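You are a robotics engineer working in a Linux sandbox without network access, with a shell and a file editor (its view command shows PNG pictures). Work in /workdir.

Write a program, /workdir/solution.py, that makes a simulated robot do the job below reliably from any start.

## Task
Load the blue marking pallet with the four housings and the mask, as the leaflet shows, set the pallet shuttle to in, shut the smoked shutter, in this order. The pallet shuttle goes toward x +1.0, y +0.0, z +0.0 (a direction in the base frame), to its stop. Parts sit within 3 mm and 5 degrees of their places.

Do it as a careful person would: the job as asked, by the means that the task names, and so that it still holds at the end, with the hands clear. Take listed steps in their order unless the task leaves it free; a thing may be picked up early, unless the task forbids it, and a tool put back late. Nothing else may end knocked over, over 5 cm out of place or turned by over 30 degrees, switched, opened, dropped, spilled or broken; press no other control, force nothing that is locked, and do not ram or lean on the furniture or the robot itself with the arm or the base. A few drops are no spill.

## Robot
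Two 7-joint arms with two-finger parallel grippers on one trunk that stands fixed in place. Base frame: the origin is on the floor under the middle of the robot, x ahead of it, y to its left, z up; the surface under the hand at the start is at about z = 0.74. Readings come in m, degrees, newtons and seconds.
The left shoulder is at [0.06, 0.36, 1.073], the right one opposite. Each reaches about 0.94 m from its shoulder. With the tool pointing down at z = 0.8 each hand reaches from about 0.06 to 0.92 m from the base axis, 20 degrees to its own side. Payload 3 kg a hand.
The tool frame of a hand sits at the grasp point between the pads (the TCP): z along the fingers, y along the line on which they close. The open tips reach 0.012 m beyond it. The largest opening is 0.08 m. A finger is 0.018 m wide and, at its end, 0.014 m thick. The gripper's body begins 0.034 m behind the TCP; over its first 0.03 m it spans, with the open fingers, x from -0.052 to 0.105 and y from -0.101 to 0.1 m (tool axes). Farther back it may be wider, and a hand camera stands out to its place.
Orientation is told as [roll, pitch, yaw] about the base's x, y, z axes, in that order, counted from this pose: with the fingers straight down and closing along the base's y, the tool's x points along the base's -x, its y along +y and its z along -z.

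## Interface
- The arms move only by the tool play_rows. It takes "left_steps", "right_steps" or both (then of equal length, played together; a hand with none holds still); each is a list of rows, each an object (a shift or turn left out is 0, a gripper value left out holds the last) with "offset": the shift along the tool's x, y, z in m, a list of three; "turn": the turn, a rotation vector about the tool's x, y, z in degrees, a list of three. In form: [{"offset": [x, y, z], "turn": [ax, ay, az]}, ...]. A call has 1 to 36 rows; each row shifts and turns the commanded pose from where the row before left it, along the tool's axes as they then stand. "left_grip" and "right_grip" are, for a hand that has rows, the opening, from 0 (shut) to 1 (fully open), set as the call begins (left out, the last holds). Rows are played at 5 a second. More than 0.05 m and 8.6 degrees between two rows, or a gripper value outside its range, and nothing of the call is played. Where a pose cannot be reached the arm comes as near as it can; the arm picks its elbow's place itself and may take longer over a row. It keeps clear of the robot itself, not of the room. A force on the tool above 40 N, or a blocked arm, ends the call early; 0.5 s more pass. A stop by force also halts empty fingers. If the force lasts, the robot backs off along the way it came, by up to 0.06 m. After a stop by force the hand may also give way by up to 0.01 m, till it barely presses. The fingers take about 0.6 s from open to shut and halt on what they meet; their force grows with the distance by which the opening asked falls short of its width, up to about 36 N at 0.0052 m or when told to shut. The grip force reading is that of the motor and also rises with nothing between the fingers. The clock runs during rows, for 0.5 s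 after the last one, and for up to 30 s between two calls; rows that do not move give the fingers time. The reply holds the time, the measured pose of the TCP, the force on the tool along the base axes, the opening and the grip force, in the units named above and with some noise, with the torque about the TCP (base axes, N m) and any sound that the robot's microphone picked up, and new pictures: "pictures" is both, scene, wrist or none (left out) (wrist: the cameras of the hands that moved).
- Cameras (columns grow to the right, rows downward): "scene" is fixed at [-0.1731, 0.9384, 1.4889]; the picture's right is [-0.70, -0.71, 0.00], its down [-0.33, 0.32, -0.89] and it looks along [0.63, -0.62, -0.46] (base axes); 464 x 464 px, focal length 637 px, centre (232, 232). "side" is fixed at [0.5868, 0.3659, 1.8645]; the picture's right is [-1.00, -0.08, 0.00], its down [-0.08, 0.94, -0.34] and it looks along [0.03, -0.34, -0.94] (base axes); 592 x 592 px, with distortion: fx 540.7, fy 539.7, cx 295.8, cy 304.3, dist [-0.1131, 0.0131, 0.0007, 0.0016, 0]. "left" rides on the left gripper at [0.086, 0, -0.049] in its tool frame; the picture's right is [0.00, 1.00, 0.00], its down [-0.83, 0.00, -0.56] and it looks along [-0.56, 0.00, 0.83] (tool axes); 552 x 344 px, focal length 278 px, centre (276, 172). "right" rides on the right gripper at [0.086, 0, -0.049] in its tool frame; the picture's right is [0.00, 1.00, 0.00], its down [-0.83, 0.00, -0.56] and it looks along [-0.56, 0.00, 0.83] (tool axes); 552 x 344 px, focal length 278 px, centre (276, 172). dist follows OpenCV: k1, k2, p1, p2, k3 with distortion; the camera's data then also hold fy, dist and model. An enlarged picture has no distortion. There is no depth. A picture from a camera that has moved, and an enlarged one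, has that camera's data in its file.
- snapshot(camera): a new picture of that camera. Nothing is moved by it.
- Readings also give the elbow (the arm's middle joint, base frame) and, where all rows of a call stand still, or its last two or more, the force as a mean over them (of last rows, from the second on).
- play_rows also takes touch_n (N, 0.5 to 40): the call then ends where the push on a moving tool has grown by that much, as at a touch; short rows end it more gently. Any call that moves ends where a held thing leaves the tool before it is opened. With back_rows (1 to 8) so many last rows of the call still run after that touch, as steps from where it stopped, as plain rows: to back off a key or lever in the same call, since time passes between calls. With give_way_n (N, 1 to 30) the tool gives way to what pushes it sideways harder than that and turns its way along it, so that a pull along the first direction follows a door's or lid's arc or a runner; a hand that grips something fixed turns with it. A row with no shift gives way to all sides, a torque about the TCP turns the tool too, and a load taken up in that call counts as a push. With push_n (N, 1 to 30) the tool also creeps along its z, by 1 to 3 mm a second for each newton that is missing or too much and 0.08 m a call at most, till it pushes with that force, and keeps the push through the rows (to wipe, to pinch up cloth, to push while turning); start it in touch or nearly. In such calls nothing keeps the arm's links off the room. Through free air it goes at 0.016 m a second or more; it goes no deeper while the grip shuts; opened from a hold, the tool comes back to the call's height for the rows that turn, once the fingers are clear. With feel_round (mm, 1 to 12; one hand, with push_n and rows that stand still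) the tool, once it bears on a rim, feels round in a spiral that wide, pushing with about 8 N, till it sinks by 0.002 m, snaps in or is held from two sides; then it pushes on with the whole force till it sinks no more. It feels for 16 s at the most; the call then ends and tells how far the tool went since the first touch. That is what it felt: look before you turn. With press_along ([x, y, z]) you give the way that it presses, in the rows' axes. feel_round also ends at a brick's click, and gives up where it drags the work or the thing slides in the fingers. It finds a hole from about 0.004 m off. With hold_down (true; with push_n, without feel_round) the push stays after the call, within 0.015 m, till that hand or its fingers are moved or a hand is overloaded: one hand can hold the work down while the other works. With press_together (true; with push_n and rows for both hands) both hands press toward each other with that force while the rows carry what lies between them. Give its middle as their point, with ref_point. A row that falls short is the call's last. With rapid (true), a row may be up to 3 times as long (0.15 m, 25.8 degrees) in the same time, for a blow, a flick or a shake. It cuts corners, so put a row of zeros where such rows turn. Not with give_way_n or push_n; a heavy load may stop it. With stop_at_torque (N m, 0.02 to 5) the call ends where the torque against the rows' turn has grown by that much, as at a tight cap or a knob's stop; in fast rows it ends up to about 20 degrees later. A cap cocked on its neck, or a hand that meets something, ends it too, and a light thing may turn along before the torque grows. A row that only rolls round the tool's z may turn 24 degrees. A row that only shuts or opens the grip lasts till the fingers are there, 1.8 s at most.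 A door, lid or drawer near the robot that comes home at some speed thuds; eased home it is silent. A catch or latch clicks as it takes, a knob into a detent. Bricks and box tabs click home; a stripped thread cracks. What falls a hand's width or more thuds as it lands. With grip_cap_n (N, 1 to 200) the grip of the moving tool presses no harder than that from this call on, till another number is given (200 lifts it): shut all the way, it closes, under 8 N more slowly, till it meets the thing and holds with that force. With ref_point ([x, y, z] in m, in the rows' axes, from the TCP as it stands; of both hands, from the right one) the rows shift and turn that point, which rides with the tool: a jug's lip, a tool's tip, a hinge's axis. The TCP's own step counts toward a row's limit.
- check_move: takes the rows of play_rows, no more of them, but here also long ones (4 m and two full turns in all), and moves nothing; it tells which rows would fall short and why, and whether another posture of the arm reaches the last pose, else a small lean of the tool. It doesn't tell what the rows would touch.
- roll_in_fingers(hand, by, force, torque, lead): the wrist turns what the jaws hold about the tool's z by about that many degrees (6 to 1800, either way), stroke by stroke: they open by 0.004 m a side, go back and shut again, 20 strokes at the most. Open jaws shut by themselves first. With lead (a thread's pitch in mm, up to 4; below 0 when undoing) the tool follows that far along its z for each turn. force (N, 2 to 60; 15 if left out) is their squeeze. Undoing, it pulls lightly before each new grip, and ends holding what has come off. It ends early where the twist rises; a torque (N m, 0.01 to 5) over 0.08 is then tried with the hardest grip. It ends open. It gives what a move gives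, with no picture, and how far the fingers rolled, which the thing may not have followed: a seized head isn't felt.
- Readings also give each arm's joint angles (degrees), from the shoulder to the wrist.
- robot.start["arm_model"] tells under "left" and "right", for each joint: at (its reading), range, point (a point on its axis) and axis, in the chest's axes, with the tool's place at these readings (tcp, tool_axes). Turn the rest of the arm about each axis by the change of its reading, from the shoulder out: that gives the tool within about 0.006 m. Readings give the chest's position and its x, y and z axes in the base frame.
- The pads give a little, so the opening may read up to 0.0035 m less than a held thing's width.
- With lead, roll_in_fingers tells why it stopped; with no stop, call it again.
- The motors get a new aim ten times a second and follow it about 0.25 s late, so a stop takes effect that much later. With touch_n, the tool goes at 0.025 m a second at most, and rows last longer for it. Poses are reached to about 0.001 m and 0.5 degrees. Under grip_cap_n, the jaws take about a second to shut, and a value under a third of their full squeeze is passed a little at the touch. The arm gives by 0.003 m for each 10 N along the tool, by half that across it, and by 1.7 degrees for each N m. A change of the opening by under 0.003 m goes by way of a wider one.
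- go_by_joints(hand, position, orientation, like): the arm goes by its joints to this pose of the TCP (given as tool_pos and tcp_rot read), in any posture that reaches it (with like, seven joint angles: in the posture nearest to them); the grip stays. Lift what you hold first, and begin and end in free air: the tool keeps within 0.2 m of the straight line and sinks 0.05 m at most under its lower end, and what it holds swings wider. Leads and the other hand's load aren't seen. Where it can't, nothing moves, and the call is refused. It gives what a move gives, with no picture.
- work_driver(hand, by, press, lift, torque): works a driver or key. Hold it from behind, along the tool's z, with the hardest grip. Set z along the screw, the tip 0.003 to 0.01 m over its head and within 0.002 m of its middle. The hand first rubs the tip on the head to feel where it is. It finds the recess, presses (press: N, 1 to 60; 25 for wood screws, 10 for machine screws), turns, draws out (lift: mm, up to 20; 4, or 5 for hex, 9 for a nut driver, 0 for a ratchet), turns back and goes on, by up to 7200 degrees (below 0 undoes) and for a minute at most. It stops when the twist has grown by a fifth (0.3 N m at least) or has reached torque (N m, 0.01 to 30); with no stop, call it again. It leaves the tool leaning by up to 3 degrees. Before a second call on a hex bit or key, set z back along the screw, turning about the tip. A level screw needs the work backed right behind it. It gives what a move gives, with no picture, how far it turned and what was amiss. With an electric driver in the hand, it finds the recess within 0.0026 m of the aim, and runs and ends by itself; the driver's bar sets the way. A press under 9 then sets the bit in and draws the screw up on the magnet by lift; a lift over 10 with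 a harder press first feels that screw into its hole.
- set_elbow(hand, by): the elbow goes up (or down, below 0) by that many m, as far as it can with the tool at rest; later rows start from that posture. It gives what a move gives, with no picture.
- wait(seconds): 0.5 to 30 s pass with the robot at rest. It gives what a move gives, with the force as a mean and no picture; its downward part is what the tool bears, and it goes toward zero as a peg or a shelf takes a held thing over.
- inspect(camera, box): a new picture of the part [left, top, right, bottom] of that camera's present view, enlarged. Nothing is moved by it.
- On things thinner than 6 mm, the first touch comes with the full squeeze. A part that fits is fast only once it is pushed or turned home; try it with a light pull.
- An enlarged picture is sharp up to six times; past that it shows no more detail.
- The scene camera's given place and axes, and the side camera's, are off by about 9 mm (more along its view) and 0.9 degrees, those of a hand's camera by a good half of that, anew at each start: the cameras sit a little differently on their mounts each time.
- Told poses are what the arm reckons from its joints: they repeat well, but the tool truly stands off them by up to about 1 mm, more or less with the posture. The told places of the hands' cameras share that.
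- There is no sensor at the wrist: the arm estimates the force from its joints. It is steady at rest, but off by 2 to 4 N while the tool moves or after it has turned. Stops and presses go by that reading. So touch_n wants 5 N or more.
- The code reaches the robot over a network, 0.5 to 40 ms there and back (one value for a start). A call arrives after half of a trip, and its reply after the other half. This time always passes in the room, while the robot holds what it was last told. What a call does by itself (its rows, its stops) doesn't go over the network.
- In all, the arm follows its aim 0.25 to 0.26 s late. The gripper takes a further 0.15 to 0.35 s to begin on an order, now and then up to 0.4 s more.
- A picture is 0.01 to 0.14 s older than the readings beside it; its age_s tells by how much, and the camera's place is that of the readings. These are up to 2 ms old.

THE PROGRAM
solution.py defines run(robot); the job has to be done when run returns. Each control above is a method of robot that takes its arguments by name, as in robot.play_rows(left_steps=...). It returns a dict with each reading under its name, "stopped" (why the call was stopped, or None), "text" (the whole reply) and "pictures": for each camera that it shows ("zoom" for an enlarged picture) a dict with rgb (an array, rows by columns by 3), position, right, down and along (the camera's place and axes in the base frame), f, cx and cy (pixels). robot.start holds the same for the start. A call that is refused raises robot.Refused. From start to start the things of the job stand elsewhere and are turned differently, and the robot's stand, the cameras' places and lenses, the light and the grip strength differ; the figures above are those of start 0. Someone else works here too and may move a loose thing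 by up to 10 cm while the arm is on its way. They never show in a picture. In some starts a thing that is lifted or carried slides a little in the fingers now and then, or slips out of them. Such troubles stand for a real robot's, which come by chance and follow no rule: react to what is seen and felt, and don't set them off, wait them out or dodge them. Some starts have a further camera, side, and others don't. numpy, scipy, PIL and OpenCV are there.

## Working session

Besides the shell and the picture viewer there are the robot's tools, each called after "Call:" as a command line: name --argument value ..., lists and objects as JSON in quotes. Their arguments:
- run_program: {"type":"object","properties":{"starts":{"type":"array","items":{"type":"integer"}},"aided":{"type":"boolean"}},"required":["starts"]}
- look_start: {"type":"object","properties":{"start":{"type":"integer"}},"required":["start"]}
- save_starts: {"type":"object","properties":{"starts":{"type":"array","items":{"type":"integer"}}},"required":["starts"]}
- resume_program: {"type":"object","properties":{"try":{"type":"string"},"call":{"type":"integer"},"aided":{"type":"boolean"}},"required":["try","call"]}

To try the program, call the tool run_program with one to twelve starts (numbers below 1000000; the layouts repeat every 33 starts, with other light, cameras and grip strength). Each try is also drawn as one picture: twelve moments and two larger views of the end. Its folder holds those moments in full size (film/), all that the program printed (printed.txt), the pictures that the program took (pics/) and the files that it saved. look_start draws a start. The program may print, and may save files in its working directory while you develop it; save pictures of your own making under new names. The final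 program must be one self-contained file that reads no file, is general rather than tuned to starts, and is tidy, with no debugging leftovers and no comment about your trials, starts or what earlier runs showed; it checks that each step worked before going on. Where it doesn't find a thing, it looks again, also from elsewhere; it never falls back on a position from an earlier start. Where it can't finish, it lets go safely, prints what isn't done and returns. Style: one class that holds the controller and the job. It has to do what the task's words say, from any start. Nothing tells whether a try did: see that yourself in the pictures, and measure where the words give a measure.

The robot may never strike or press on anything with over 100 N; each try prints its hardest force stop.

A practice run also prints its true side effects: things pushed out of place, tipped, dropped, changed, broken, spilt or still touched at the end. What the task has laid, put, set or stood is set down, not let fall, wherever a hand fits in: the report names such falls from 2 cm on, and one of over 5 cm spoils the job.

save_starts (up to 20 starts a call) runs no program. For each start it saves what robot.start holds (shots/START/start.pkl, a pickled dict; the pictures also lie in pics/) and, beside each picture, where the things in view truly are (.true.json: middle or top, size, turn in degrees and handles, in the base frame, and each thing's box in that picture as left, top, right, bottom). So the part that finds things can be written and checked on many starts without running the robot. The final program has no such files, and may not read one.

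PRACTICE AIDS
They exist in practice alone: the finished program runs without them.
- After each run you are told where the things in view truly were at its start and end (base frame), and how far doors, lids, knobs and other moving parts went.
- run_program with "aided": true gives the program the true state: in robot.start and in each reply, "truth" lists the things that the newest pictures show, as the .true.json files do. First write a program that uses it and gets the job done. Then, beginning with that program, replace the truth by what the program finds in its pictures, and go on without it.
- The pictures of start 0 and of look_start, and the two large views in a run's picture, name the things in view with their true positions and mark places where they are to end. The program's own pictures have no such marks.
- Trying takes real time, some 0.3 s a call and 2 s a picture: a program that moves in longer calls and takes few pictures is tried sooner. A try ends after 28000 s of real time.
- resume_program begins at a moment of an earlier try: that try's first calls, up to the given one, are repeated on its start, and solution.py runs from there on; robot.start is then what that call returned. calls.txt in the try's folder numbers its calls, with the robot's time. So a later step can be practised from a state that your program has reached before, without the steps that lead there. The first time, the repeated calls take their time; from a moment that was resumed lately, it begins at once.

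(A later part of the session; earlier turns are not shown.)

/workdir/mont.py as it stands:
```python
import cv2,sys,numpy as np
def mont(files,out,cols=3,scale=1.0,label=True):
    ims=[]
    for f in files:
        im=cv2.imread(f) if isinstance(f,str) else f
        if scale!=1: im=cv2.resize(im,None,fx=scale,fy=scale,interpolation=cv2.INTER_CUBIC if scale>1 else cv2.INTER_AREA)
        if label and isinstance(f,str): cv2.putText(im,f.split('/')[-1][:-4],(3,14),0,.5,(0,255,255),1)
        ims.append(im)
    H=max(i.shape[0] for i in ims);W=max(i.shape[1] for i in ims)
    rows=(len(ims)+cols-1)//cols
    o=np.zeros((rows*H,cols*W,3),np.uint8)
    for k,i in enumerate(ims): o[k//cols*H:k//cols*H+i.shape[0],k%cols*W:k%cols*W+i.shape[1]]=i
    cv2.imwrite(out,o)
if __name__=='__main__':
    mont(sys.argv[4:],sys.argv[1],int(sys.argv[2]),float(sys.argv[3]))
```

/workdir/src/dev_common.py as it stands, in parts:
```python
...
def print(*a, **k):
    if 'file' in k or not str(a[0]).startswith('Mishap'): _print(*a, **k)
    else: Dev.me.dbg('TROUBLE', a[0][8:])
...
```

```bash
cd /workdir && cat src/40_station.py src/50_parts.py src/55_search.py
```

```text
    # ------------------------------------------------------------------ finding the station

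    def find_station(self):
        """Look for the blue pallet from high above."""
        for hand in SIDES:
            above = self.raised(self.here(hand), max(0, SAFE_Z - self.here(hand)[2]))
            self.move(hand, above, self.mirrored(hand, REST))
            self.grip(hand, FULL_OPENING)
        for x, hand in itertools.product((0.42, 0.58, 0.32), SIDES):
            self.move(hand, self.mirrored(hand, (x, 0.14, SAFE_Z + 0.03, 0, 12, 0)))
            for pose in self.patches(self.plan_view(self.look(hand), TABLE_Z + PALLET_TOP), self.pallet):
                self.station = self.pallet.pose = self.pose(pose[:3, 3])
                return True
            self.move(hand, self.mirrored(hand, REST))
        raise RuntimeError("the pallet is nowhere to be seen")

    def calibrate(self, hand):
        """Find how the camera sits on the hand, and where the pallet is, from three close views."""
        corners = np.array([(x, y, 0) for x in (-32, 32) for y in (-80, 0, 80)]) * MM
        sightings = []
        for stance in PALLET_VIEWS:
            self.go_to_view(hand, stance)
            view = self.look(hand, self.surround(self.pallet, self.pallet.pose, 22 * MM))
            pose = self.scan(view, self.pallet, self.pallet.pose, [22 * MM, 22 * MM, 18 * MM, 0, 0, 0], NO_BOXES)
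            pose, support = self.fit(view, self.pallet, pose, [5 * MM] * 3 + [2] * 3, NO_BOXES)
            if support > 0.6:
                sightings.append((view, self.project(view, self.apply(pose, corners))))
            if len(sightings) == 3:
                break
        else:
            raise RuntimeError(f"the {hand} camera does not make out the pallet")

        def unpack(values):
            mount = self.mount[hand] @ self.nudged(np.eye(4), values[:6])
            return mount, self.pose(values[6:9], self.turn(z=np.degrees(values[9])))

        def errors(values):
            mount, pallet = unpack(values)
            found = [values[:3] / 0.01, values[3:6] / 0.02, [(values[8] - TABLE_Z - PALLET_TOP) / (0.5 * MM)]]
            for view, pixels in sightings:
                view.camera = view.tool @ mount
                found.append((self.project(view, self.apply(pallet, corners)) - pixels).ravel())
            return np.concatenate(found)

        solved = least_squares(errors, [0] * 6 + [*self.station[:3, 3], 0], x_scale=MM)
        self.mount[hand], self.pallet.pose = unpack(solved.x)
        self.station = self.pose(self.pallet.pose[:3, 3])
        self.calibrated.add(hand)


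    # ------------------------------------------------------------------ finding the parts

    def spot_leaflet(self, view):
        """The box of the leaflet's stand, from the long white edge that it shows on the table."""
        points, seen, colours = self.plan_view(view, TABLE_Z, self.station_boxes())
        paper, bare = colours["white"], seen & ~colours["white"]
        edge = points[3:-3][bare[:-6] & bare[2:-4] & paper[3:-3] & paper[6:]]
        edge = edge[np.abs(edge[:, 0] - self.station[0, 3] - 0.15) < 0.17]
        line, axes = edge[:0], None
        for yaw in np.arange(-20, 20.1, 0.5):
            turned = edge @ self.turn(z=yaw)
            near = np.abs(turned[:, :1] - turned[::10, 0]) < 2.5 * MM
            if near.size and near.sum(0).max() > len(line):
                line, axes = turned[near[:, near.sum(0).argmax()]], self.turn(z=yaw)
        if len(line) * PLAN_STEP < 0.55 * LEAFLET_WIDTH * MM:
            return NO_BOXES
        low, high = np.percentile(line[:, 1], [1, 99]) / MM
        span = (-4, LEAFLET_LENGTH, min(low, high - LEAFLET_WIDTH), max(high, low + LEAFLET_WIDTH), -150, 4)
        foot = self.pose(axes @ [line[:, 0].mean(), 0, TABLE_Z], axes @ self.turn(y=-LEAFLET_SLOPE))
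        return foot @ self.boxes([span])

    def locate(self, hand, part, guess, ranges, spread):
        """Look for a part within the ranges about a guess; gives its pose and how well the picture bears it out."""
        others = self.scenery(without=part)
        view = self.look(hand, self.surround(part, guess, ranges[0] + 4 * MM))
        return self.fit(view, part, self.scan(view, part, guess, ranges, others), spread, others)

    def spot_parts(self, hand, view):
        """Note the leaflet and the missing parts that stand on the table in a view."""
        if not len(self.leaflet):
            self.leaflet = self.spot_leaflet(view)
            if len(self.leaflet):
                self.forget_loose_parts()  # its drawings may have been taken for them
        for part in reversed(self.missing()):
            plan = self.plan_view(view, TABLE_Z + part.face - part.foot, self.scenery())
            for patch in self.patches(plan, part)[:3]:
                pose, support = self.locate(hand, part, patch @ self.pose([0, 0, -part.face]),
                                            [14 * MM, 14 * MM, 0, 0, 0, part.yaw_doubt],
                                            [3 * MM, 3 * MM, 0.3 * MM, 0.01, 0.01, 5])
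                if support > 0.6:
                    for other in self.parts:
                        if other.pose is not None and norm((other.pose - pose)[:2, 3]) < 15 * MM:
                            other.pose = None
                    part.pose = pose
                    break

    def forget_loose_parts(self):
        for part in itertools.filterfalse(self.seated, self.parts):
            part.pose = None

    def missing(self):
        return [part for part in self.parts if part.pose is None]

    def tour(self, lookouts):
        """Go to these lookouts one after the other, with the hand that is at work first."""
        for hand, stance in sorted(lookouts, key=lambda lookout: (self.at_rest(lookout[0]), lookout[0])):
            self.take_turn(hand)
            self.go_to_view(hand, stance)
            if self.gap(hand) < FULL_OPENING - 5 * MM:
                self.grip(hand, FULL_OPENING)
            yield hand, stance

    def first_tour(self):
        """Look over the table from every lookout, and keep the views to tell later what has changed."""
        for lookout in self.tour(itertools.product(SIDES, LOOKOUTS)):
            self.first_views[lookout] = self.look(lookout[0])
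            self.spot_parts(lookout[0], self.first_views[lookout])
        return True

    def survey(self):
        """Look over the table again until no part is missing; gives the views."""
        views = {}
        for lookout in self.tour(self.first_views) if self.missing() else ():
            views[lookout] = self.look(lookout[0])
            self.spot_parts(lookout[0], views[lookout])
            if not self.missing():
                break
        return views

    # ------------------------------------------------------------------ finding a part that has fallen

    def news(self, view, first, part):
        """For each pixel: 1 where the part's colour has come since the first view, -1 where nothing has come."""
        pixels = np.dstack(np.indices(view.image.shape[:2])[::-1])
        rays = np.dstack([(pixels - view.centre) / view.f, np.ones(pixels.shape[:2])]) @ view.camera[:3, :3].T
        points = view.camera[:3, 3] + rays * (TABLE_Z - view.camera[2, 3]) / np.minimum(rays[..., 2:], -0.05)
        now, then = np.sqrt(view.image + 8), np.sqrt(self.sample(first.image, self.project(first, points)) + 8)
        then *= np.median(now / then, axis=(0, 1))
        excess = np.maximum(cv2.erode(then, None) - now, now - cv2.dilate(then, None)).max(2)
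        seen = self.uncovered(view, view.fingers) > 0
        colours = self.colours(view.image, seen)
        come = np.clip(excess / 0.8, 0, 1) * ~colours["green"]
        return (seen * (come * (1 + colours[part.colour]) - 1)).astype(np.float32)

    @staticmethod
    def carried(poses, points):
        """The same points as each of many poses carries them."""
        return np.asarray(points) @ poses[:, :3, :3].transpose(0, 2, 1) + poses[:, None, :3, 3]

    def evolve(self, part, poses, marks, steps):
        """Improve the best of many poses by chance, in rounds with these step sizes (mm).

        marks: a function that marks poses.  Gives the poses that are left, best first.
        """
        corners = self.carried(part.boxes, CORNERS).reshape(-1, 3)
        levers = np.array([norm(np.cross(corners, axis), axis=1).max() for axis in np.eye(3)])
        poses = poses[np.argsort(-marks(poses))[:400]]
        for step in steps:
            broods = np.repeat(poses[:, None], 4000 // len(poses), axis=1)
            young = broods[:, 1:].reshape(-1, 4, 4)
            spins = Rotation.from_rotvec(self.chance.normal(0, step * MM, (len(young), 3)) * 1.5 / levers)
            young[:, :3, :3] = young[:, :3, :3] @ spins.as_matrix()
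            young[:, :3, 3] += self.chance.normal(0, step * MM, (len(young), 3))
            young[:, 2, 3] += np.maximum(0, TABLE_Z - MM - self.carried(young, corners)[..., 2].min(1))
            broods[:, 1:] = young.reshape(len(poses), -1, 4, 4)
            scores = marks(broods.reshape(-1, 4, 4)).reshape(len(poses), -1)
            scores[broods[..., 2, 2] < np.cos(np.radians(part.topple))] = -np.inf
            best = np.argsort(-scores.max(1))[:max(12, len(poses) * 2 // 3)]
            poses = broods[best, scores[best].argmax(1)]
        return poses

    def scatter(self, part, places):
        """Poses at these places, turned by chance as the part may come to lie; half of them lie flat."""
        poses = np.tile(np.eye(4), (len(places), 1, 1))
        angles = self.chance.uniform(-1, 1, (len(places), 3)) * [part.topple, min(part.topple, 60), 180]
        angles[::2, :2] = np.round(angles[::2, :2] / 90) * 90
        poses[:, :3, :3], poses[:, :3, 3] = Rotation.from_euler("xyz", angles, degrees=True).as_matrix(), places
        return poses

    def guess_fallen(self, part, views):
        """The rough pose at which the part best fills what is new in the views."""
        news = [(view, self.news(view, self.first_views[lookout], part)) for lookout, view in views.items()]
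        grid = list(itertools.product((-0.7, 0.7), np.linspace(-0.9, 0.9, 5), (-0.7, 0.7)))
        filling = self.carried(part.boxes, grid).reshape(-1, 3)

        def marks(poses):
            points = self.carried(poses, filling)
            return sum(np.maximum(self.sample(new, self.project(view, points)).mean(1), -0.3) for view, new in news)

        places = self.station[:3, 3] + self.chance.uniform((-0.3, -0.5, -0.035), (0.3, 0.5, 0.03), (30000, 3))
        return self.evolve(part, self.scatter(part, places), marks, [12, 10, 8, 6, 4, 3, 2])[0]

    def edge_marks(self, part, views, place, blur):
        """A function that marks poses near a place by how well the part's edges fall on those in the views."""
        edges = part.edges[::1 + len(part.edges) // 75]
        fields = [self.edge_field(view, blur * view.f / norm(view.camera[:3, 3] - place)) for view in views]

        def marks(poses):
            points, ahead = (self.carried(poses, edges[:, 0] + step * edges[:, 1]) for step in (0, 0.1 * MM))
            total = np.zeros(len(poses))
            for view, field in zip(views, fields):
                pixels = self.project(view, points)
                along = self.project(view, ahead) - pixels
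                normals = along[..., ::-1] * [1, -1] / (norm(along, axis=2, keepdims=True) + 1e-12)
                eyes = (view.camera[:3, 3] - poses[:, None, :3, 3]) @ poses[:, :3, :3]
                shown = self.in_sight(eyes, edges[:, 0], part.boxes, -0.5 * MM)
                total += (self.edge_match(field, pixels, normals) * shown).sum(1) / np.maximum(shown.sum(1), 10)
            return total / len(views)
        return marks

    def fit_fallen(self, part, guess, views):
        """The pose near the guess that best suits close views from several sides, and its mark."""
        place = guess[:3, 3]
        poses = self.scatter(part, place + self.chance.normal(0, 8 * MM, (16000, 3)))
        if part.topple < 90:
            spins = Rotation.from_rotvec(self.chance.normal(0, 10, (len(poses), 3)), degrees=True)
            poses[:, :3, :3] = guess[:3, :3] @ spins.as_matrix()
        for blur, steps in ((2.5 * MM, [4, 3, 3, 2, 2]), (MM, [1.5, 1, 1, 0.5, 0.5])):
            marks = self.edge_marks(part, views, place, blur)
            poses = self.evolve(part, poses, marks, steps)
        return poses[0], marks(poses[:1])[0]

    def hole_mark(self, view, part, pose):
        """Above 0 if a view shows the holes in the part's top face, below 0 if it would but does not."""
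        others = self.scenery(without=part)
        pose, _ = self.fit(view, part, pose, [2 * MM] * 3 + [3] * 3, others)
        toward = view.camera[:3, 3] - pose[:3, 3]
        facing = pose[:3, 2] @ toward / norm(toward)
        rims = self.visible_edges(view, part.holes, pose, others)
        if facing < 0.15 or len(rims) < 8:
            return 0.0
        points, _, normals = self.image_edges(view, rims, pose)
        shifts = np.array(list(itertools.product(np.linspace(-1.2, 1.2, 9), repeat=2))) * MM @ pose[:3, :2].T
        field = self.edge_field(view, 0.3 * MM * view.f / norm(toward))
        match = self.edge_match(field, self.project(view, points + shifts[:, None]), normals).mean(1).max()
        return facing * (match - HOLE_MATCH)

    def true_roll(self, part, pose, views):
        """The pose of a housing, rolled about its length to suit the views.

        Its cross-section leaves two rolls.  The holes decide between them or, in shade, the way it was put down.
        """
        others = self.scenery(without=part)
        rolls = [pose @ self.pose(axes=self.turn(x=roll)) for roll in (0, 90, 180, 270)]
        supports = [sum(self.fit(view, part, roll, [2 * MM] * 3 + [3] * 3, others)[1] for view in views)
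                    for roll in rolls]
        hint = np.zeros(2) if part.pose is None else part.pose[:2, 2] / 4
        return max(rolls[np.argmax(supports) % 2::2],
                   key=lambda roll: sum(self.hole_mark(view, part, roll) for view in views) + roll[:2, 2] @ hint)

    def examine(self, part, guess):
        """Look closely at a place from several sides, and note how the part lies there, if it does."""
        points = self.surround(part, guess, 0)
        points = (points + points.mean(0)) / 2

        def rank(lookout):
            view = self.first_views[lookout]
            eye, hiding = view.camera[:3, 3], np.concatenate([view.fingers, self.scenery(without=part)])
            shown = self.in_sight(eye, points, hiding, -3 * MM) & self.inside(view, self.project(view, points), 10)
            return norm(eye - guess[:3, 3]) - shown.mean()

        around = self.surround(part, self.pose(guess[:3, 3]) if part.holes else guess, 20 * MM)
        views = [self.look(hand, around) for hand, _ in self.tour(sorted(self.first_views, key=rank)[:5])]
        pose, mark = self.fit_fallen(part, guess, views)
        if part.holes:
            pose = self.true_roll(part, pose, views)
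        part.pose = pose if mark > EDGE_MATCH else None

    def find(self, part):
        """Make sure of where a part is and, if it may have fallen, of how it lies."""
        views = self.survey()
        if part.pose is not None and part.may_have_fallen:
            self.examine(part, part.pose)
        if part.pose is None:
            for lookout in self.tour([lookout for lookout in self.first_views if lookout not in views]):
                views[lookout] = self.look(lookout[0])
            self.examine(part, self.guess_fallen(part, views))
        if part.pose is None:
            raise RuntimeError(f"the {part.name} is nowhere to be seen")
```

```bash
cd /workdir && cat src/60_plan.py src/70_handle.py src/80_job.py
```

```text
    # ------------------------------------------------------------------ planning

    def grasps(self, part, pose, styles=SQUARE_GRASP):
        """The ways to hold a part by its first box from above: its pose in the tool frame, and its width there."""
        box = part.boxes[0]
        for turn in BOX_TURNS[(pose[:3, :3] @ BOX_TURNS)[:, 2, 2] > 0.6]:
            halves = np.abs(np.diag(box)[:3] @ turn)
            for hand, tilt, (aside, shallow, skew) in itertools.product(SIDES, TILTS, styles):
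                depth = (1 - shallow) * part.bite
                tool = self.stance_poses([aside * halves[0], 0, halves[2] - depth, skew, tilt, 0])[0]
                tool[:2, 3] -= 5 * MM * tool[:2, 2]
                tool[2, 3] += FINGER_TIP * abs(tool[2, 2]) + FINGER_HALF_WIDTH * abs(tool[2, 0])
                yield SimpleNamespace(hand=hand, part=part, tilt=tilt, skew=skew, least_width=2 * halves[1],
                                      width=2 * halves @ np.abs(tool[:3, 1]),
                                      hold=inv(self.pose(box[:3, 3], turn) @ tool))

    def way_out(self, hand, stance, rise, opening, obstacles, load=NO_BOXES):
        """The roomiest short path from a stance into free air, as shifts, and a mark for its room.

        It begins with a straight rise, after which the load too has to be clear.
        """
        body, fingers = self.boxes(HAND), self.finger_boxes(opening)
        arm_room = self.clearance(self.arm_box(hand, stance), obstacles)
        if min(self.room([stance], np.concatenate([body, fingers]), obstacles), arm_room) < LEAST_ROOM:
            return None, -np.inf
        axis = self.stance_poses(stance)[0, :3, 2]
        ways = [[(0, 0, HOVER)], [axis * HOVER / axis[2]]]
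        ways += [[(x, y, rise), (x, y, HOVER)] for x, y in SIDESTEPS]
        best, best_mark = None, -np.inf
        for way in ways:
            shifts = np.pad([(0, 0, rise), *way], ((0, 0), (0, 3)))
            path = [stance, *(stance + shifts)]
            if not self.reaches(hand, path):
                continue
            rooms = [min(self.room(path, body, obstacles), arm_room / 2),
                     self.room(path[1:], np.concatenate([fingers, load]), obstacles)]
            mark = min(rooms[0] / MM, 10) + 2 * min(rooms[1] / MM, 5)
            if min(rooms) >= LEAST_ROOM and mark > best_mark + 1.5:
                best, best_mark = shifts, mark
            if best is not None and rooms[0] > 10 * MM and rooms[1] > min(rise - MM, 5 * MM):
                break
        return best, best_mark

    def strain(self, hand, stance):
        """Marks off for tilting, for a stretched or folded arm, for reaching across, and for earlier mishaps."""
        stretch = self.stretch(hand, stance)[0]
        stretch = max(stretch - LONGEST_ARM, SHORTEST_ARM - stretch) + 0.04
        across = SIDES[hand] * (self.station[1, 3] - stance[1]) - 0.05
        failed = sum(np.exp(-norm((stance - other) / [0.03, 0.03, 0.03, 30, 30, 30])) for other in self.mishaps)
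        return norm(stance[4:]) / 8 + max(0.0, stretch) / (6 * MM) + max(0.0, across) / (20 * MM) + 12 * failed

    def visit(self, grasp, place, entry=0.0):
        """How a hand gets to and from a part at a place, with open jaws and with the part; None if it can't.

        entry: how far the part sinks into that place.
        """
        hand, part = grasp.hand, grasp.part
        stance = self.stance_at(hand, grasp.hold, place)
        if not self.reaches(hand, stance):
            return None
        obstacles = self.obstacles(without=part)
        laden, laden_mark = self.way_out(hand, stance, entry + 3 * MM, grasp.width, obstacles, grasp.hold @ part.boxes)
        if laden is None:
            return None
        obstacles = np.concatenate([obstacles, place @ part.boxes])
        for opening in grasp.width + np.array([16, 8]) * MM:
            bare, bare_mark = self.way_out(hand, stance, 0.0, opening, obstacles)
            if bare is not None:
                return SimpleNamespace(grasp=grasp, place=place, entry=entry, stance=stance, laden=laden, bare=bare,
                                       opening=opening, mark=min(laden_mark, bare_mark) - self.strain(hand, stance))
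        return None

    def picks(self, part, styles):
        """The visits that take a part from where it lies, rising straight until it is clear of all around it."""
        obstacles = self.obstacles(without=part)
        for entry in np.arange(0, HOVER - 4 * MM, 3 * MM):
            if self.clearance(self.pose([0, 0, entry + 3 * MM]) @ part.pose @ part.boxes, obstacles) > LEAST_ROOM:
                break
        found = (self.visit(grasp, part.pose, entry) for grasp in self.grasps(part, part.pose, styles))
        return [visit for visit in found if visit]

    def lowest_corner(self, part, pose):
        return min(self.carried(pose @ part.boxes, CORNERS).reshape(-1, 3), key=lambda corner: corner[2])

    def toppled(self, part, place):
        """How a part comes to lie once it is let go at a place on the table; None if it may tip either way."""
        leans = place[2, :3] / np.diag(part.boxes[0])[:3]
        _, second, first = np.argsort(np.abs(leans))
        if abs(leans[first]) < 1.3 * abs(leans[second]):
            return None
        up = place[:3, first] * np.sign(leans[first])
        axis, pivot = np.cross(up, [0, 0, 1]), self.lowest_corner(part, place)
        spin = Rotation.from_rotvec(axis / (norm(axis) + 1e-9) * np.arctan2(norm(axis), up[2])).as_matrix()
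        return self.pose(pivot, spin) @ self.pose(-pivot) @ place

    def turns_left(self, part, place):
        """By how many quarter turns a part ends off the upright once it is let go at a place on the table."""
        pose = self.toppled(part, place)
        return np.inf if pose is None else round(self.slant(pose) / 90)

    def landing(self, grasp, spot=np.eye(4)):
        """Where to let go of a part at a spot on the table: tipped toward the upright if that helps, else flat."""
        stance = self.stance_at(grasp.hand, grasp.hold, spot)
        tilts = np.clip([stance[4], grasp.tilt], *TILTS_ON_TABLE)
        places = self.stance_poses([(*stance[:4], tilt, 0) for tilt in tilts]) @ grasp.hold
        place = min(places, key=lambda place: (self.turns_left(grasp.part, place), -np.abs(place[2, :3]).max()))
        place[:2, 3] = spot[:2, 3]
        place[2, 3] += TABLE_Z - self.lowest_corner(grasp.part, place)[2]
        return place

    def puts(self, grasp, spot=None):
        """The visits that bring a part to a spot on the table or else to its seat, for both ways round."""
        part = grasp.part
        if spot is None:
            found = (self.visit(grasp, self.pallet.pose @ part.seat @ turn, part.entry) for turn in BOTH_WAYS)
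        else:
            found = (self.visit(grasp, self.landing(grasp, spot @ turn)) for turn in BOTH_WAYS)
        return [visit for visit in found if visit]

    def free_spots(self, part):
        """Places on the table with room all round for a part, nearest to the pallet first."""
        obstacles = self.scenery(without=part)
        spots = itertools.product((-0.145, -0.08, 0, 0.07), (0.075, 0.13, 0.19, 0.25, 0.32), (1, -1), (0, 90, 45, -45))
        for x, y, side, yaw in sorted(spots, key=lambda spot: np.hypot(*spot[:2])):
            place = self.pose([*(self.station[:2, 3] + (x, y * side)), TABLE_Z - part.foot], self.turn(z=yaw))
            if self.clearance(place @ part.boxes, obstacles) > 20 * MM:
                yield place

    def leads_on(self, put, loading):
        """Whether a part can be taken again after a put on the table: by a loading grasp, or to turn it over."""
        part = put.grasp.part
        pose, turns = self.toppled(part, put.place), self.turns_left(part, put.place)
        if turns == 0:
            return any(self.visit(grasp, pose @ turn) for grasp in loading for turn in BOTH_WAYS)
        return turns < np.inf and any(self.turns_left(part, self.landing(grasp)) < turns and self.visit(grasp, pose)
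                                      for grasp in self.grasps(part, pose))

    def best_transfer(self, transfers, loading=()):
        """The best of these pairs of visits that leads on and that the robot agrees to."""
        def mark(transfer):
            pick, put = transfer
            return min(pick.mark, put.mark) + (pick.mark + put.mark) / 2 - abs(pick.stance[3] - put.stance[3]) / 90
        for pick, put in sorted(transfers, key=mark, reverse=True)[:8]:
            path = [pick.stance + pick.bare[-1], pick.stance, put.stance + put.laden[-1], put.stance]
            if (put.entry or self.leads_on(put, loading)) and self.can_follow(pick.grasp.hand, path):
                return pick, put
        return None

    def plan(self, part):
        """A pick and a put: onto the pallet if one grasp serves for both, else to the table; or None."""
        for styles in (SQUARE_GRASP, AWKWARD_GRASPS, SKEW_GRASPS):
            picks = self.picks(part, styles)
            loadable = picks if styles is SQUARE_GRASP and self.slant(part.pose) < 40 else []
            transfer = self.best_transfer([(pick, put) for pick in loadable for put in self.puts(pick.grasp)])
            transfer = transfer or self.plan_via_table(part, picks)
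            if transfer:
                return transfer
        return None

    def plan_via_table(self, part, picks):
        """A transfer to a spot on the table.  A part that lies wrong is turned over on the way, if it can be."""
        puts = [put for grasp in self.grasps(part, part.seat) for put in self.puts(grasp)] if picks else []
        loading = [put.grasp for put in sorted(puts, key=lambda put: -put.mark)[:8]]
        groups = {}
        for pick in sorted(picks, key=lambda pick: -pick.mark) if loading else ():
            groups.setdefault((self.turns_left(part, self.landing(pick.grasp)), pick.grasp.hand), []).append(pick)
        for kind, spot in itertools.product(sorted(groups, key=lambda kind: kind[0]), self.free_spots(part)):
            transfers = [(pick, put) for pick in groups[kind][:6] for put in self.puts(pick.grasp, spot)]
            transfer = self.best_transfer(transfers, loading)
            if transfer:
                return transfer
        return None

    def plan_aside(self, grasp):
        """A put on the table for a part that is in the hand, or None."""
        for spot in self.free_spots(grasp.part):
            for put in self.puts(grasp, spot):
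                if put.mark > 0 and self.can_follow(grasp.hand, [put.stance + put.laden[-1], put.stance]):
                    return put
        return None

    # ------------------------------------------------------------------ picking and putting

    def back_out(self, hand, way):
        """Go on along a way out, from wherever on it the hand has stopped."""
        stances = self.sweep(way, 5 * MM, 5)
        self.move(hand, *stances[norm((stances - self.here(hand))[:, :3], axis=1).argmin():], step=10 * MM)

    def loosening(self, part):
        """The small level shift, if any, that gets a part out from under an edge before it is lifted."""
        obstacles = self.scenery(without=part)
        lifted = np.concatenate([self.pose([0, 0, rise * MM]) @ part.pose @ part.boxes for rise in range(6, 30, 4)])
        return max(self.level_shifts(0, 5 * MM, 10 * MM),
                   key=lambda shift: min(self.clearance(self.pose(shift) @ lifted, obstacles), MM) - norm(shift) / 8)

    def pick(self, visit):
        """Look at the part from just above, take it and lift it."""
        grasp = visit.grasp
        hand, part = grasp.hand, grasp.part
        self.take_turn(hand)
        self.travel(hand, visit.stance + visit.bare[-1])
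        self.grip(hand, visit.opening)
        pose, support = self.locate(hand, part, part.pose, [5 * MM, 5 * MM, 0, 0, 0, 8], [3 * MM, 3 * MM, MM, 1, 1, 5])
        if support < 0.4:
            raise self.mishap(visit.stance, f"the {part.name} is not where it was seen")
        part.pose, part.may_have_fallen = pose, True
        stance = self.stance_at(hand, grasp.hold, pose)
        self.move(hand, *(stance + visit.bare[::-1]), step=5 * MM, touch=TOUCH)
        if self.tool(hand)[2, 3] > stance[2] + 2 * MM:
            self.back_out(hand, stance + visit.bare)
            raise self.mishap(visit.stance, f"the fingers met something on the way to the {part.name}")
        self.grip(hand, 0)
        grasp.width = np.clip(self.gap(hand) + MM, grasp.least_width, grasp.width)
        self.held[hand] = grasp
        if not self.holding(hand):
            self.held[hand] = None
            self.grip(hand, visit.opening)
            self.move(hand, *(stance + visit.bare), step=10 * MM)
            raise self.mishap(visit.stance, f"the fingers did not get the {part.name}")
        offset = self.apply(inv(self.tool(hand)), pose[:3, 3])
        grasp.hold = self.pose([offset[0], 0, offset[2]], grasp.hold[:3, :3])
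        shift, part.pose = self.loosening(part), None
        if shift.any():
            self.move(hand, stance + [*shift[:2], MM, 0, 0, 0], step=2 * MM, touch=TOUCH)
        self.move(hand, *(self.here(hand) + visit.laden), step=10 * MM)

    def sight(self, hand):
        """See in one picture where the pallet is and how the part sits in the fingers."""
        grasp = self.held[hand]
        part, tool = grasp.part, self.tool(hand)
        pose = tool @ grasp.hold
        view = self.look(hand, np.concatenate([self.surround(part, pose, 10 * MM),
                                               self.surround(self.pallet, self.pallet.pose, 3 * MM)]))
        pose, support = self.track(view, part, pose, [MM, 0.5 * MM, 0.4 * MM, 0.5, 0.5, 0.5],
                                   [5 * MM, 0, 6 * MM, 0, 6, 0], self.things_boxes(), tool[:3, :3])
        if support > 0.5:
            grasp.hold = inv(tool) @ pose
        others = np.concatenate([self.things_boxes(without=self.pallet), pose @ part.boxes])
        pose, support = self.track(view, self.pallet, self.pallet.pose, [MM, MM, 0.3 * MM, 0.05, 0.05, 0.5],
                                   [10 * MM, 3 * MM, 0, 0, 0, 2], others)
        if support > 0.5:
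            self.move_pallet(pose)

    def lower(self, hand, stance):
        """Sink till the load bears, and on for as long as it gives; tell how far above the stance that ends."""
        height = np.inf
        while stance[2] + 1.5 * MM < self.tool(hand)[2, 3] < height - 0.7 * MM:
            height = self.tool(hand)[2, 3]
            self.move(hand, self.raised(self.here(hand), stance[2] - height - 4 * MM), step=2 * MM, touch=TOUCH)
        return self.tool(hand)[2, 3] - stance[2]

    def put(self, visit):
        """Carry the part over, set it down and let go."""
        grasp = visit.grasp
        hand, part = grasp.hand, grasp.part
        self.travel(hand, visit.stance + visit.laden[-1])
        seat = inv(self.pallet.pose) @ visit.place
        for shift in np.array([(0, 0), (0, 0), (0, 0.7), (0, -0.7), (0.7, 0), (-0.7, 0), (0, 1.4), (0, -1.4)]) * MM:
            if visit.entry:
                self.sight(hand)
            place = self.pallet.pose @ seat
            stance = self.stance_at(hand, grasp.hold, place) + [*shift, 0, 0, 0, 0]
            self.move(hand, *(stance + visit.laden[::-1]), step=5 * MM, touch=TOUCH)
            if visit.entry:
                self.settle(hand, stance + visit.laden[0])
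            if self.lower(hand, stance) < (2 * MM if visit.entry else 10 * MM):
                break
            self.back_out(hand, [stance, *(stance + visit.laden)])
        else:
            raise self.mishap(visit.stance, f"the {part.name} does not go into its place")
        self.grip(hand, visit.opening)
        self.held[hand], part.pose = None, place
        self.move(hand, *(stance + visit.bare), step=10 * MM)
        if visit.entry:
            self.check_seat(hand, part)

    def check_seat(self, hand, part):
        """Make sure that a part that has been let go sits in its place, the right way up."""
        view = self.look(hand, self.surround(part, part.pose, 8 * MM))
        pose, support = self.fit(view, part, part.pose, [MM, MM, MM, 1, 1, 1], self.things_boxes(without=part))
        if support < 0.5 or not self.near(pose, part.pose) or (part.holes and self.hole_mark(view, part, pose) < 0):
            part.pose = None
            raise RuntimeError(f"the {part.name} does not seem to sit in its place")

    @staticmethod
    def near(pose, other):
        """Whether two poses agree, with a half turn about the upright counting as none."""
        between = inv(other) @ pose
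        turned = np.abs(between[:3, :3] - np.diag([between[0, 0]] * 2 + [1])).max()
        return norm(between[:3, 3]) < 2.5 * MM and turned < 0.06

    def seated(self, part):
        return part.pose is not None and self.near(part.pose, self.pallet.pose @ part.seat)

    def move_pallet(self, pose):
        """Note a new pose of the pallet, with the parts on it and the shuttle under it."""
        for part in filter(self.seated, self.parts):
            part.pose = pose @ inv(self.pallet.pose) @ part.pose
        self.pallet.pose = pose
        self.shuttle.shift = np.array([pose[0, 3] - self.station[0, 3], 0, 0])

    def empty_hands(self):
        """Set down what is still held, and open the fingers that have lost their part."""
        for hand in SIDES:
            put = self.holding(hand) and self.plan_aside(self.held[hand])
            if put:
                self.put(put)
            elif self.holding(hand):  # no spot is in reach: let it down onto what is below
                self.move(hand, self.raised(self.here(hand), TABLE_Z - self.here(hand)[2]), step=3 * MM, touch=TOUCH)
            if self.held[hand]:
                self.grip(hand, self.held[hand].width + 8 * MM)
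                self.held[hand] = None

    # ------------------------------------------------------------------ the job

    def load(self, part):
        """Bring a part one step toward its place on the pallet; tell whether it sits there now."""
        self.find(part)
        if self.seated(part):
            return True
        transfer = self.plan(part)
        if transfer is None:
            self.drag(part)
            return False
        pick, put = transfer
        in_doubt = self.slant(part.pose) > 40 or self.slant(put.place) > 3 or pick.grasp.skew != 0
        self.pick(pick)
        self.put(put)
        part.may_have_fallen = in_doubt
        return self.seated(part)

    def persist(self, step, tries):
        """Repeat a step until it says that it is done.  After a mishap, begin with empty hands and a fresh look."""
        shaken = False
        for _ in range(tries):
            try:
                if shaken:
                    self.empty_hands()
                    self.forget_loose_parts()
                    shaken = False
                if step():
                    return True
            except (RuntimeError, self.robot.Refused) as mishap:
                print(f"Mishap: {mishap}.")
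                shaken = True
        return False

    def withdraw(self):
        """Leave the hands empty and clear of everything."""
        self.empty_hands()
        for hand in SIDES:
            self.park(hand)
        return True

    def do(self):
        steps = [("find the station", self.find_station, 1), ("look over the table", self.first_tour, 4)]
        steps += [(f"load the {part.name}", partial(self.load, part), 12) for part in self.parts]
        steps += [("set the shuttle to in", partial(self.slide, self.shuttle), 6),
                  ("shut the shutter", partial(self.slide, self.shutter), 6)]
        while steps and self.persist(*steps[0][1:]):
            steps.pop(0)
        if self.station is not None and not self.persist(self.withdraw, 3):
            steps.append(("take the hands away",))
        if steps:
            print(f"Not done: {', '.join(step[0] for step in steps)}.")
        else:
            print("Done: the pallet is loaded, the shuttle is in and the shutter is shut.")
```

```bash
cd /workdir && cat src/75_slide.py src/dev_common.py src/dev_job.py src/dev_resume.py src/dev_cont.py; cat lg.py; sed -n 100,137p runs/029_start107/calls.txt
```

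```text
    # ------------------------------------------------------------------ dragging and sliding

    def best_stroke(self, starts, shift, opening, now, then):
        """The best way to begin at one of these starts (hand and stance), make a shift and get away; or None.

        now, then: the obstacles before and after the shift.
        """
        strokes = []
        for hand, stance in starts:
            end = stance + np.pad(shift, (0, 3))
            way_in, in_mark = self.way_out(hand, stance, 0.0, opening, now)
            way_out, out_mark = self.way_out(hand, end, 0.0, opening, then)
            if way_in is not None and way_out is not None:
                mark = min(in_mark, out_mark) - self.stretch(hand, end)[0] / 0.02 - self.strain(hand, stance)
                strokes.append(SimpleNamespace(hand=hand, stance=stance, end=end, opening=opening,
                                               way_in=way_in, way_out=way_out, mark=mark))
        for stroke in sorted(strokes, key=lambda stroke: -stroke.mark)[:8]:
            if self.can_follow(stroke.hand, [stroke.stance + stroke.way_in[-1], stroke.stance, stroke.end]):
                return stroke
        return None

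    def begin_stroke(self, stroke):
        """Go to where a stroke begins; tell whether the fingers met something on the way."""
        self.travel(stroke.hand, stroke.stance + stroke.way_in[-1])
        self.grip(stroke.hand, stroke.opening)
        return self.move(stroke.hand, *(stroke.stance + stroke.way_in[::-1]), step=5 * MM, touch=TOUCH)

    def plan_drag(self, part):
        """A stroke of shut fingers on top of a part that draws it to where most grasps fit."""
        obstacles, shifts = self.obstacles(without=part), []
        boxes = self.pose([0, 0, 3 * MM]) @ part.pose @ part.boxes
        least_room = min(self.clearance(boxes, obstacles), 0) - MM
        for shift in self.level_shifts(15 * MM, 30 * MM):
            end = self.pose(shift) @ part.pose
            room = min(self.clearance(self.pose(share * shift) @ boxes, obstacles) for share in (0.2, 0.5, 1))
            if room > least_room and end[0, 3] > self.station[0, 3] - SAFE_FRONT:
                fitting = sum(self.visit(grasp, end) is not None for grasp in self.grasps(part, end))
                shifts.append((fitting + abs(end[1, 3] - self.station[1, 3]) / (10 * MM), shift))
        starts = [(grasp.hand, self.stance_at(grasp.hand, grasp.hold, part.pose) * [1, 1, 1, 1, 1, 0])
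                  for grasp in self.grasps(part, part.pose, ON_TOP)]
        for _, shift in sorted(shifts, key=lambda entry: -entry[0]):
            stroke = self.best_stroke(starts, shift, 0.0, obstacles, obstacles)
            if stroke:
                return stroke
        raise RuntimeError(f"no hand can get at the {part.name}")

    def drag(self, part):
        """Press lightly on a part that no grasp fits, and draw it toward the open."""
        stroke = self.plan_drag(part)
        hand = stroke.hand
        if not self.begin_stroke(stroke):
            self.move(hand, self.raised(stroke.stance, -6 * MM), step=2 * MM, touch=TOUCH)
        pressing = self.raised(self.here(hand), -2 * MM)
        self.move(hand, pressing)
        self.move(hand, pressing + stroke.end - stroke.stance, step=2 * MM, touch=2 * TOUCH)
        part.pose, part.may_have_fallen = self.pose((self.here(hand) - pressing)[:3]) @ part.pose, True
        self.move(hand, *(self.raised(self.here(hand), 5 * MM) + stroke.way_out), step=10 * MM)

    def shift_slider(self, slider, shift):
        """Note that a slider has moved, with all that rides on it."""
        if slider is self.shuttle:
            self.move_pallet(self.pose(shift - slider.shift) @ self.pallet.pose)
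        slider.shift = shift

    def plan_slide(self, slider):
        """The stroke that takes a slider by its handle to its stop."""
        opening, shift = 2 * slider.boxes[0, 1, 1] + 16 * MM, slider.shift
        now = self.obstacles()
        self.shift_slider(slider, slider.travel)
        then = self.obstacles()
        self.shift_slider(slider, shift)
        starts = [(hand, np.array([*(self.station[:3, 3] + slider.hold + shift), 0, tilt, 0]))
                  for hand, tilt in itertools.product(SIDES, slider.tilts)]
        stroke = self.best_stroke(starts, slider.travel - shift, opening, now, then)
        if stroke is None:
            raise RuntimeError(f"no hand can work the {slider.name}")
        return stroke

    def sight_slider(self, hand, slider):
        """Note where the camera shows a slider along its runners, if it makes it out."""
        self.go_to_view(hand, CABIN_VIEW)
        way = slider.travel / norm(slider.travel)
        if slider is self.shuttle:
            thing, pose, others = self.pallet, self.pallet.pose, self.things_boxes(without=self.pallet)
        else:
            thing, pose, others = slider, self.station @ self.pose(slider.shift), NO_BOXES
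        view = self.look(hand, self.surround(thing, pose, 20 * MM))
        found, support = self.track(view, thing, pose, [*(np.abs(way) * 2 * MM + 0.5 * MM), 0.3, 0.3, 0.3],
                                    [*(np.abs(way) * 15 * MM), 0, 0, 0], others)
        if support > 0.5:
            self.shift_slider(slider, slider.shift + way * (way @ (found[:3, 3] - pose[:3, 3])))

    def slide(self, slider):
        """Take a slider by its handle and ease it to its stop; tell whether it stays there."""
        stroke = self.plan_slide(slider)
        hand, way = stroke.hand, np.pad(slider.travel / norm(slider.travel), (0, 3))
        if self.begin_stroke(stroke):
            self.back_out(hand, stroke.stance + stroke.way_in)
            raise self.mishap(stroke.stance, f"the fingers met something on the way to the {slider.name}")
        self.grip(hand, 0)
        stopped = False
        try:
            if abs(self.gap(hand) - 2 * slider.boxes[0, 1, 1]) < 4 * MM:
                stopped = (self.move(hand, stroke.end - 6 * MM * way, step=5 * MM, touch=2 * TOUCH)
                           or self.move(hand, stroke.end + 10 * MM * way, step=1.5 * MM, touch=1.5 * TOUCH))
        finally:
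            short = (stroke.end - self.stance(hand, self.tool(hand))) @ way
            at_stop = stopped and short < 5 * MM
            self.grip(hand, stroke.opening)
            self.shift_slider(slider, slider.travel - (0 if at_stop else max(short, 0)) * way[:3])
        if at_stop:
            self.move(hand, *(self.here(hand) + stroke.way_out), step=10 * MM)
        self.sight_slider(hand, slider)
        if not at_stop or (slider.travel - slider.shift) @ way[:3] > 3 * MM:
            raise self.mishap(stroke.stance, f"the {slider.name} has not come to its stop")
        return True

import pickle, time, traceback
np.set_printoptions(suppress=True, precision=2, linewidth=220)
_print = print
def print(*a, **k):
    if 'file' in k or not str(a[0]).startswith('Mishap'): _print(*a, **k)
    else: Dev.me.dbg('TROUBLE', a[0][8:])
class Dev(MarkingJob):
    count = 0
    def __init__(self, robot):
        super().__init__(robot); Dev.me = self
    def dbg(self, *a):
        print('[%.0f]' % self.reading['clock'], *[round(float(x), 2) if isinstance(x, (float, np.floating)) else x for x in a], file=open('log.txt', 'a'))
    def look(self, hand, around=None):
        v = super().look(hand, around)
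        Dev.count += 1; v.n = Dev.count
        d = dict(vars(v)); d['image'] = np.round(v.image).astype(np.uint8); d['hand'] = hand; d['station'] = self.station; d['gap'] = self.gap(hand)
        d['poses'] = {p.name: p.pose for p in self.parts + [self.pallet]}
        pickle.dump(d, open('view%03d.pkl' % v.n, 'wb'))
        return v
    def fit(self, view, thing, pose, spread, others, axes=np.eye(3)):
        p, s = super().fit(view, thing, pose, spread, others, axes)
        self.dbg('    fit', view.n, thing.name, p[:3, 3] * 1000, Rotation.from_matrix(p[:3, :3]).as_euler('xyz', degrees=True), 'sup', s)
        pickle.dump((view.n, thing.name, pose, p, s, others, axes), open('fits.pkl', 'ab'))
        return p, s
    def move(self, hand, *path, **kw):
        start = self.here(hand)
        try:
            touched = super().move(hand, *path, **kw)
        except RuntimeError as e:
            self.dbg('MOVEFAIL', hand, e, '\n', np.array([start, *path]) @ np.diag([1000] * 3 + [1] * (len(start) - 3)), '\n', '\n'.join(l for l in self.reading['text'].split('\n') if l.startswith(hand)))
            raise
        self.dbg('      j', hand, self.here(hand) * [1000, 1000, 1000, 1, 1, 1], self.reading[hand + '_joint angles']) if len(path) > 4 else 0
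        if touched:
            self.dbg('      touch', hand, self.tool(hand)[:3, 3] * 1000, 'goal', path[-1][:3] * 1000, self.reading[hand + '_force'], self.reading[hand + '_joint angles'], self.reading['stopped'][:160])
        return touched
    def calibrate(self, hand):
        super().calibrate(hand); self.dbg('calib', hand, self.pallet.pose[:3, 3] * 1000)
    def can_follow(self, hand, path):
        ok = super().can_follow(hand, path)
        if not ok: self.dbg('CANNOT', hand, np.array(path) * [1000, 1000, 1000, 1, 1, 1])
        return ok
    def untwist(self, hand):
        self.dbg('UNTWIST', hand, self.reading[hand + "_joint angles"]); super().untwist(hand)
        self.dbg('UNTWISTED', hand, self.reading[hand + "_joint angles"], self.reading['stopped'])
    def fit_fallen(self, part, guess, views):
        pose, mark = super().fit_fallen(part, guess, views)
        self.dbg('SEARCH', part.name, 'guess', guess[:3, 3] * 1000, 'found', pose[:3, 3] * 1000, 'mark', mark, [v.n for v in views])
        return pose, mark
    def examine(self, part, guess):
        super().examine(part, guess); self.dbg('SEARCH tilt', None if part.pose is None else self.slant(part.pose))
    def pick(self, visit):
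        super().pick(visit); self.dbg('picked', self.gap(visit.grasp.hand) * 1000)
    def sight(self, hand):
        g = self.held[hand]; h = g.hold; self.sups = []
        super().sight(hand); d = g.hold
        self.dbg('   hold change', (d[:3, 3] - h[:3, 3]) * 1000, Rotation.from_matrix(d[:3, :3] @ h[:3, :3].T).as_rotvec(degrees=True), self.sups[0])
    sups = []
    def track(self, *a):
        p, s = super().track(*a); self.sups.append(float(s)); return p, s
    def lower(self, hand, stance):
        h = super().lower(hand, stance); self.dbg('   lower', (self.tool(hand)[:3, 3] - stance[:3]) * 1000, self.reading[hand + '_force']); return h
    def check_seat(self, hand, part):
        super().check_seat(hand, part); self.dbg('   shows', part.name)
    def sight_slider(self, hand, slider):
        a = slider.shift; super().sight_slider(hand, slider); self.dbg('   slider seen', slider.name, a * 1000, slider.shift * 1000, self.sups[-1])
    def plan(self, part):
        t = super().plan(part)
        if t is None: self.dbg('TROUBLE no grasp', part.name, (part.pose[:3, 3] - self.station[:3, 3]) * 1000); return None
        pick, put = t
        self.dbg('plan', part.name, pick.grasp.hand, pick.stance * [1000, 1000, 1000, 1, 1, 1], put.stance * [1000, 1000, 1000, 1, 1, 1], put.entry, 'slant', self.slant(part.pose), self.slant(put.place))
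        return pick, put
    def plan_drag(self, part):
        s = super().plan_drag(part); self.dbg('DROP drag', s.hand, s.stance * [1000, 1000, 1000, 1, 1, 1], (s.end - s.stance)[:2] * 1000); return s
    def loosening(self, part):
        s = super().loosening(part)
        if s.any(): self.dbg('DROP loosen', s * 1000)
        return s
def run(robot):
    j = Dev(robot)
    try:
        j.do()
    except Exception:
        traceback.print_exc()
    j.dbg('end', time.process_time())
import glob
class Proxy:
    def __init__(s, robot, n):
        s.r = robot; s.start = dict(robot.start); s.start['pictures'] = pickle.load(open(f'/workdir/shots/{n % 33}/start.pkl', 'rb'))['pictures']
    def __getattr__(s, k): return getattr(s.r, k)
def restore(robot, run, last, cls=None):
    n = int(run.split('start')[1]); j = (cls or Dev)(Proxy(robot, n))
    V = [pickle.load(open(f, 'rb')) for f in sorted(glob.glob(f'/workdir/runs/{run}/view*.pkl'))[:last]]
    for d in V: j.mount[d['hand']] = inv(d['tool']) @ d['camera']
    j.calibrated = set(SIDES); j.station = V[-1]['station']
    for p in j.parts + [j.pallet]: p.pose = V[-1]['poses'][p.name]
    for hand, st in itertools.product(SIDES, LOOKOUTS):
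        s = j.mirrored(hand, [*st, 0]) + [*j.station[:3, 3], 0, 0, 0]
        want = j.stance_poses(s)[0]
        C = [d for d in V[:30] if d['hand'] == hand and d['f'] < 300]
        d = dict(min(C, key=lambda d: norm(d['tool'] - want))); d['image'] = d['image'].astype(np.float32)
        j.first_views[hand, st] = SimpleNamespace(**d)
        if not len(j.leaflet): j.leaflet = j.spot_leaflet(j.first_views[hand, st])
    return j
class Cont(Dev):
    def find_station(self): return True
    def first_tour(self): return True
def run(robot):
    j = restore(robot, RUN, LAST, Cont)
    for p in j.parts:
        if not j.seated(p): p.pose = None; p.may_have_fallen = p.colour == FALLEN
    try:
        j.do()
    except Exception:
        traceback.print_exc()
RUN, LAST, FALLEN = '020_start26', 41, 'red'
import sys,re,glob
for d in sys.argv[1:]:
  for f in sorted(glob.glob(f'runs/{d}/log.txt')):
    print('==',f.split('/')[1])
    for e in re.split(r'\n(?=\[\d+\] )',open(f).read()):
        if 'MOVEFAIL' in e:
            L=e.split('\n'); hand=L[0].split()[2]
            if 'slipped' in L[0]: continue
            rows=[l.strip(' []') for l in L[1:] if l.strip().startswith('[')]
            rows=[' '.join('%.0f'%float(x) for x in r.split()) for r in rows]; rows=[r for i,r in enumerate(rows) if i==0 or r!=rows[i-1]]
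            print(L[0][:200]); print('     ',' | '.join(rows)); print('     ',' '.join(l for l in L if l.startswith(hand) and any(k in l for k in('pos','rot','force:','joint','gap'))))
        elif re.search('TROUBLE|DROP|CANNOT|SEARCH|UNTWIST|ASIDE',e): print(re.sub(r'\s+',' ',e)[:230])
        elif re.search(r'\] plan .* 0.0 slant',e) or re.search(r'\] plan .* slant (?!0\.\d)',e): print(re.sub(r'\s+',' ',re.sub(r'(\d)\.\d*',r'\1',e)))
100 131.7 s wait
101 131.7 s inspect
102 134.6 s play_rows
103 136.1 s play_rows
104 137.1 s wait
105 138.8 s play_rows
106 142.2 s play_rows
107 142.2 s inspect
108 145.2 s play_rows
109 146.5 s play_rows
110 147.6 s play_rows
111 149.0 s play_rows
112 150.3 s play_rows
113 152.9 s play_rows
114 154.4 s play_rows
115 155.4 s wait
116 158.1 s play_rows
117 158.1 s inspect
118 158.4 s check_move
119 162.5 s play_rows
120 163.5 s set_elbow
121 164.6 s play_rows
122 165.6 s wait
123 165.6 s inspect
124 168.2 s play_rows
125 170.2 s play_rows
126 171.3 s wait
127 173.0 s play_rows
128 174.8 s play_rows
129 176.9 s play_rows
130 177.9 s wait
131 182.3 s play_rows
132 183.8 s play_rows
133 184.8 s wait
134 184.8 s snapshot
135 184.9 s inspect
136 185.1 s inspect
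137 187.3 s play_rows
```

```bash
cd /workdir && ls runs/029_start107/pics/*.png | sed -n 40,130p | xargs -n1 basename | tr '\n' ' '; python - <<'E'
from mont import mont
import glob
fs=sorted(glob.glob('/workdir/runs/029_start107/pics/*_zoom.png'))
fs=[f for f in fs if 139<=int(f.split('/')[-1][:3])<=235]
print(len(fs))
mont(fs,'/workdir/v/b.png',5,0.5)
E
```

```text
083_right.png 087_left.png 088_zoom.png 089_zoom.png 095_zoom.png 102_zoom.png 114_zoom.png 120_zoom.png 127_zoom.png 139_zoom.png 146_zoom.png 159_left.png 160_zoom.png 161_zoom.png 163_left.png 164_zoom.png 165_zoom.png 169_left.png 171_left.png 172_zoom.png 174_left.png 175_zoom.png 179_right.png 181_right.png 182_zoom.png 185_right.png 187_right.png 190_right.png 192_zoom.png 197_zoom.png 199_zoom.png 201_zoom.png 203_zoom.png 218_zoom.png 220_zoom.png 222_zoom.png 225_zoom.png 228_zoom.png 230_right.png 233_right.png 236_right.png 238_right.png 240_right.png 243_left.png 246_left.png 248_left.png 250_left.png 252_left.png 254_zoom.png 256_zoom.png 259_zoom.png 261_zoom.png 265_zoom.png 281_left.png 282_zoom.png 283_zoom.png 285_left.png 286_zoom.png 287_zoom.png 289_left.png 291_left.png 292_zoom.png 294_left.png 295_zoom.png 300_right.png 302_right.png 303_zoom.png 306_right.png 307_zoom.png 309_right.png 311_right.png 313_zoom.png 317_zoom.png 319_zoom.png 321_zoom.png 323_zoom.png 337_zoom.png 339_zoom.png 341_zoom.png 345_zoom.png 348_zoom.png 350_right.png 352_right.png 354_right.png 356_right.png 358_right.png 362_left.png 364_left.png 367_left.png 369_left.png 371_left.png 19
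```

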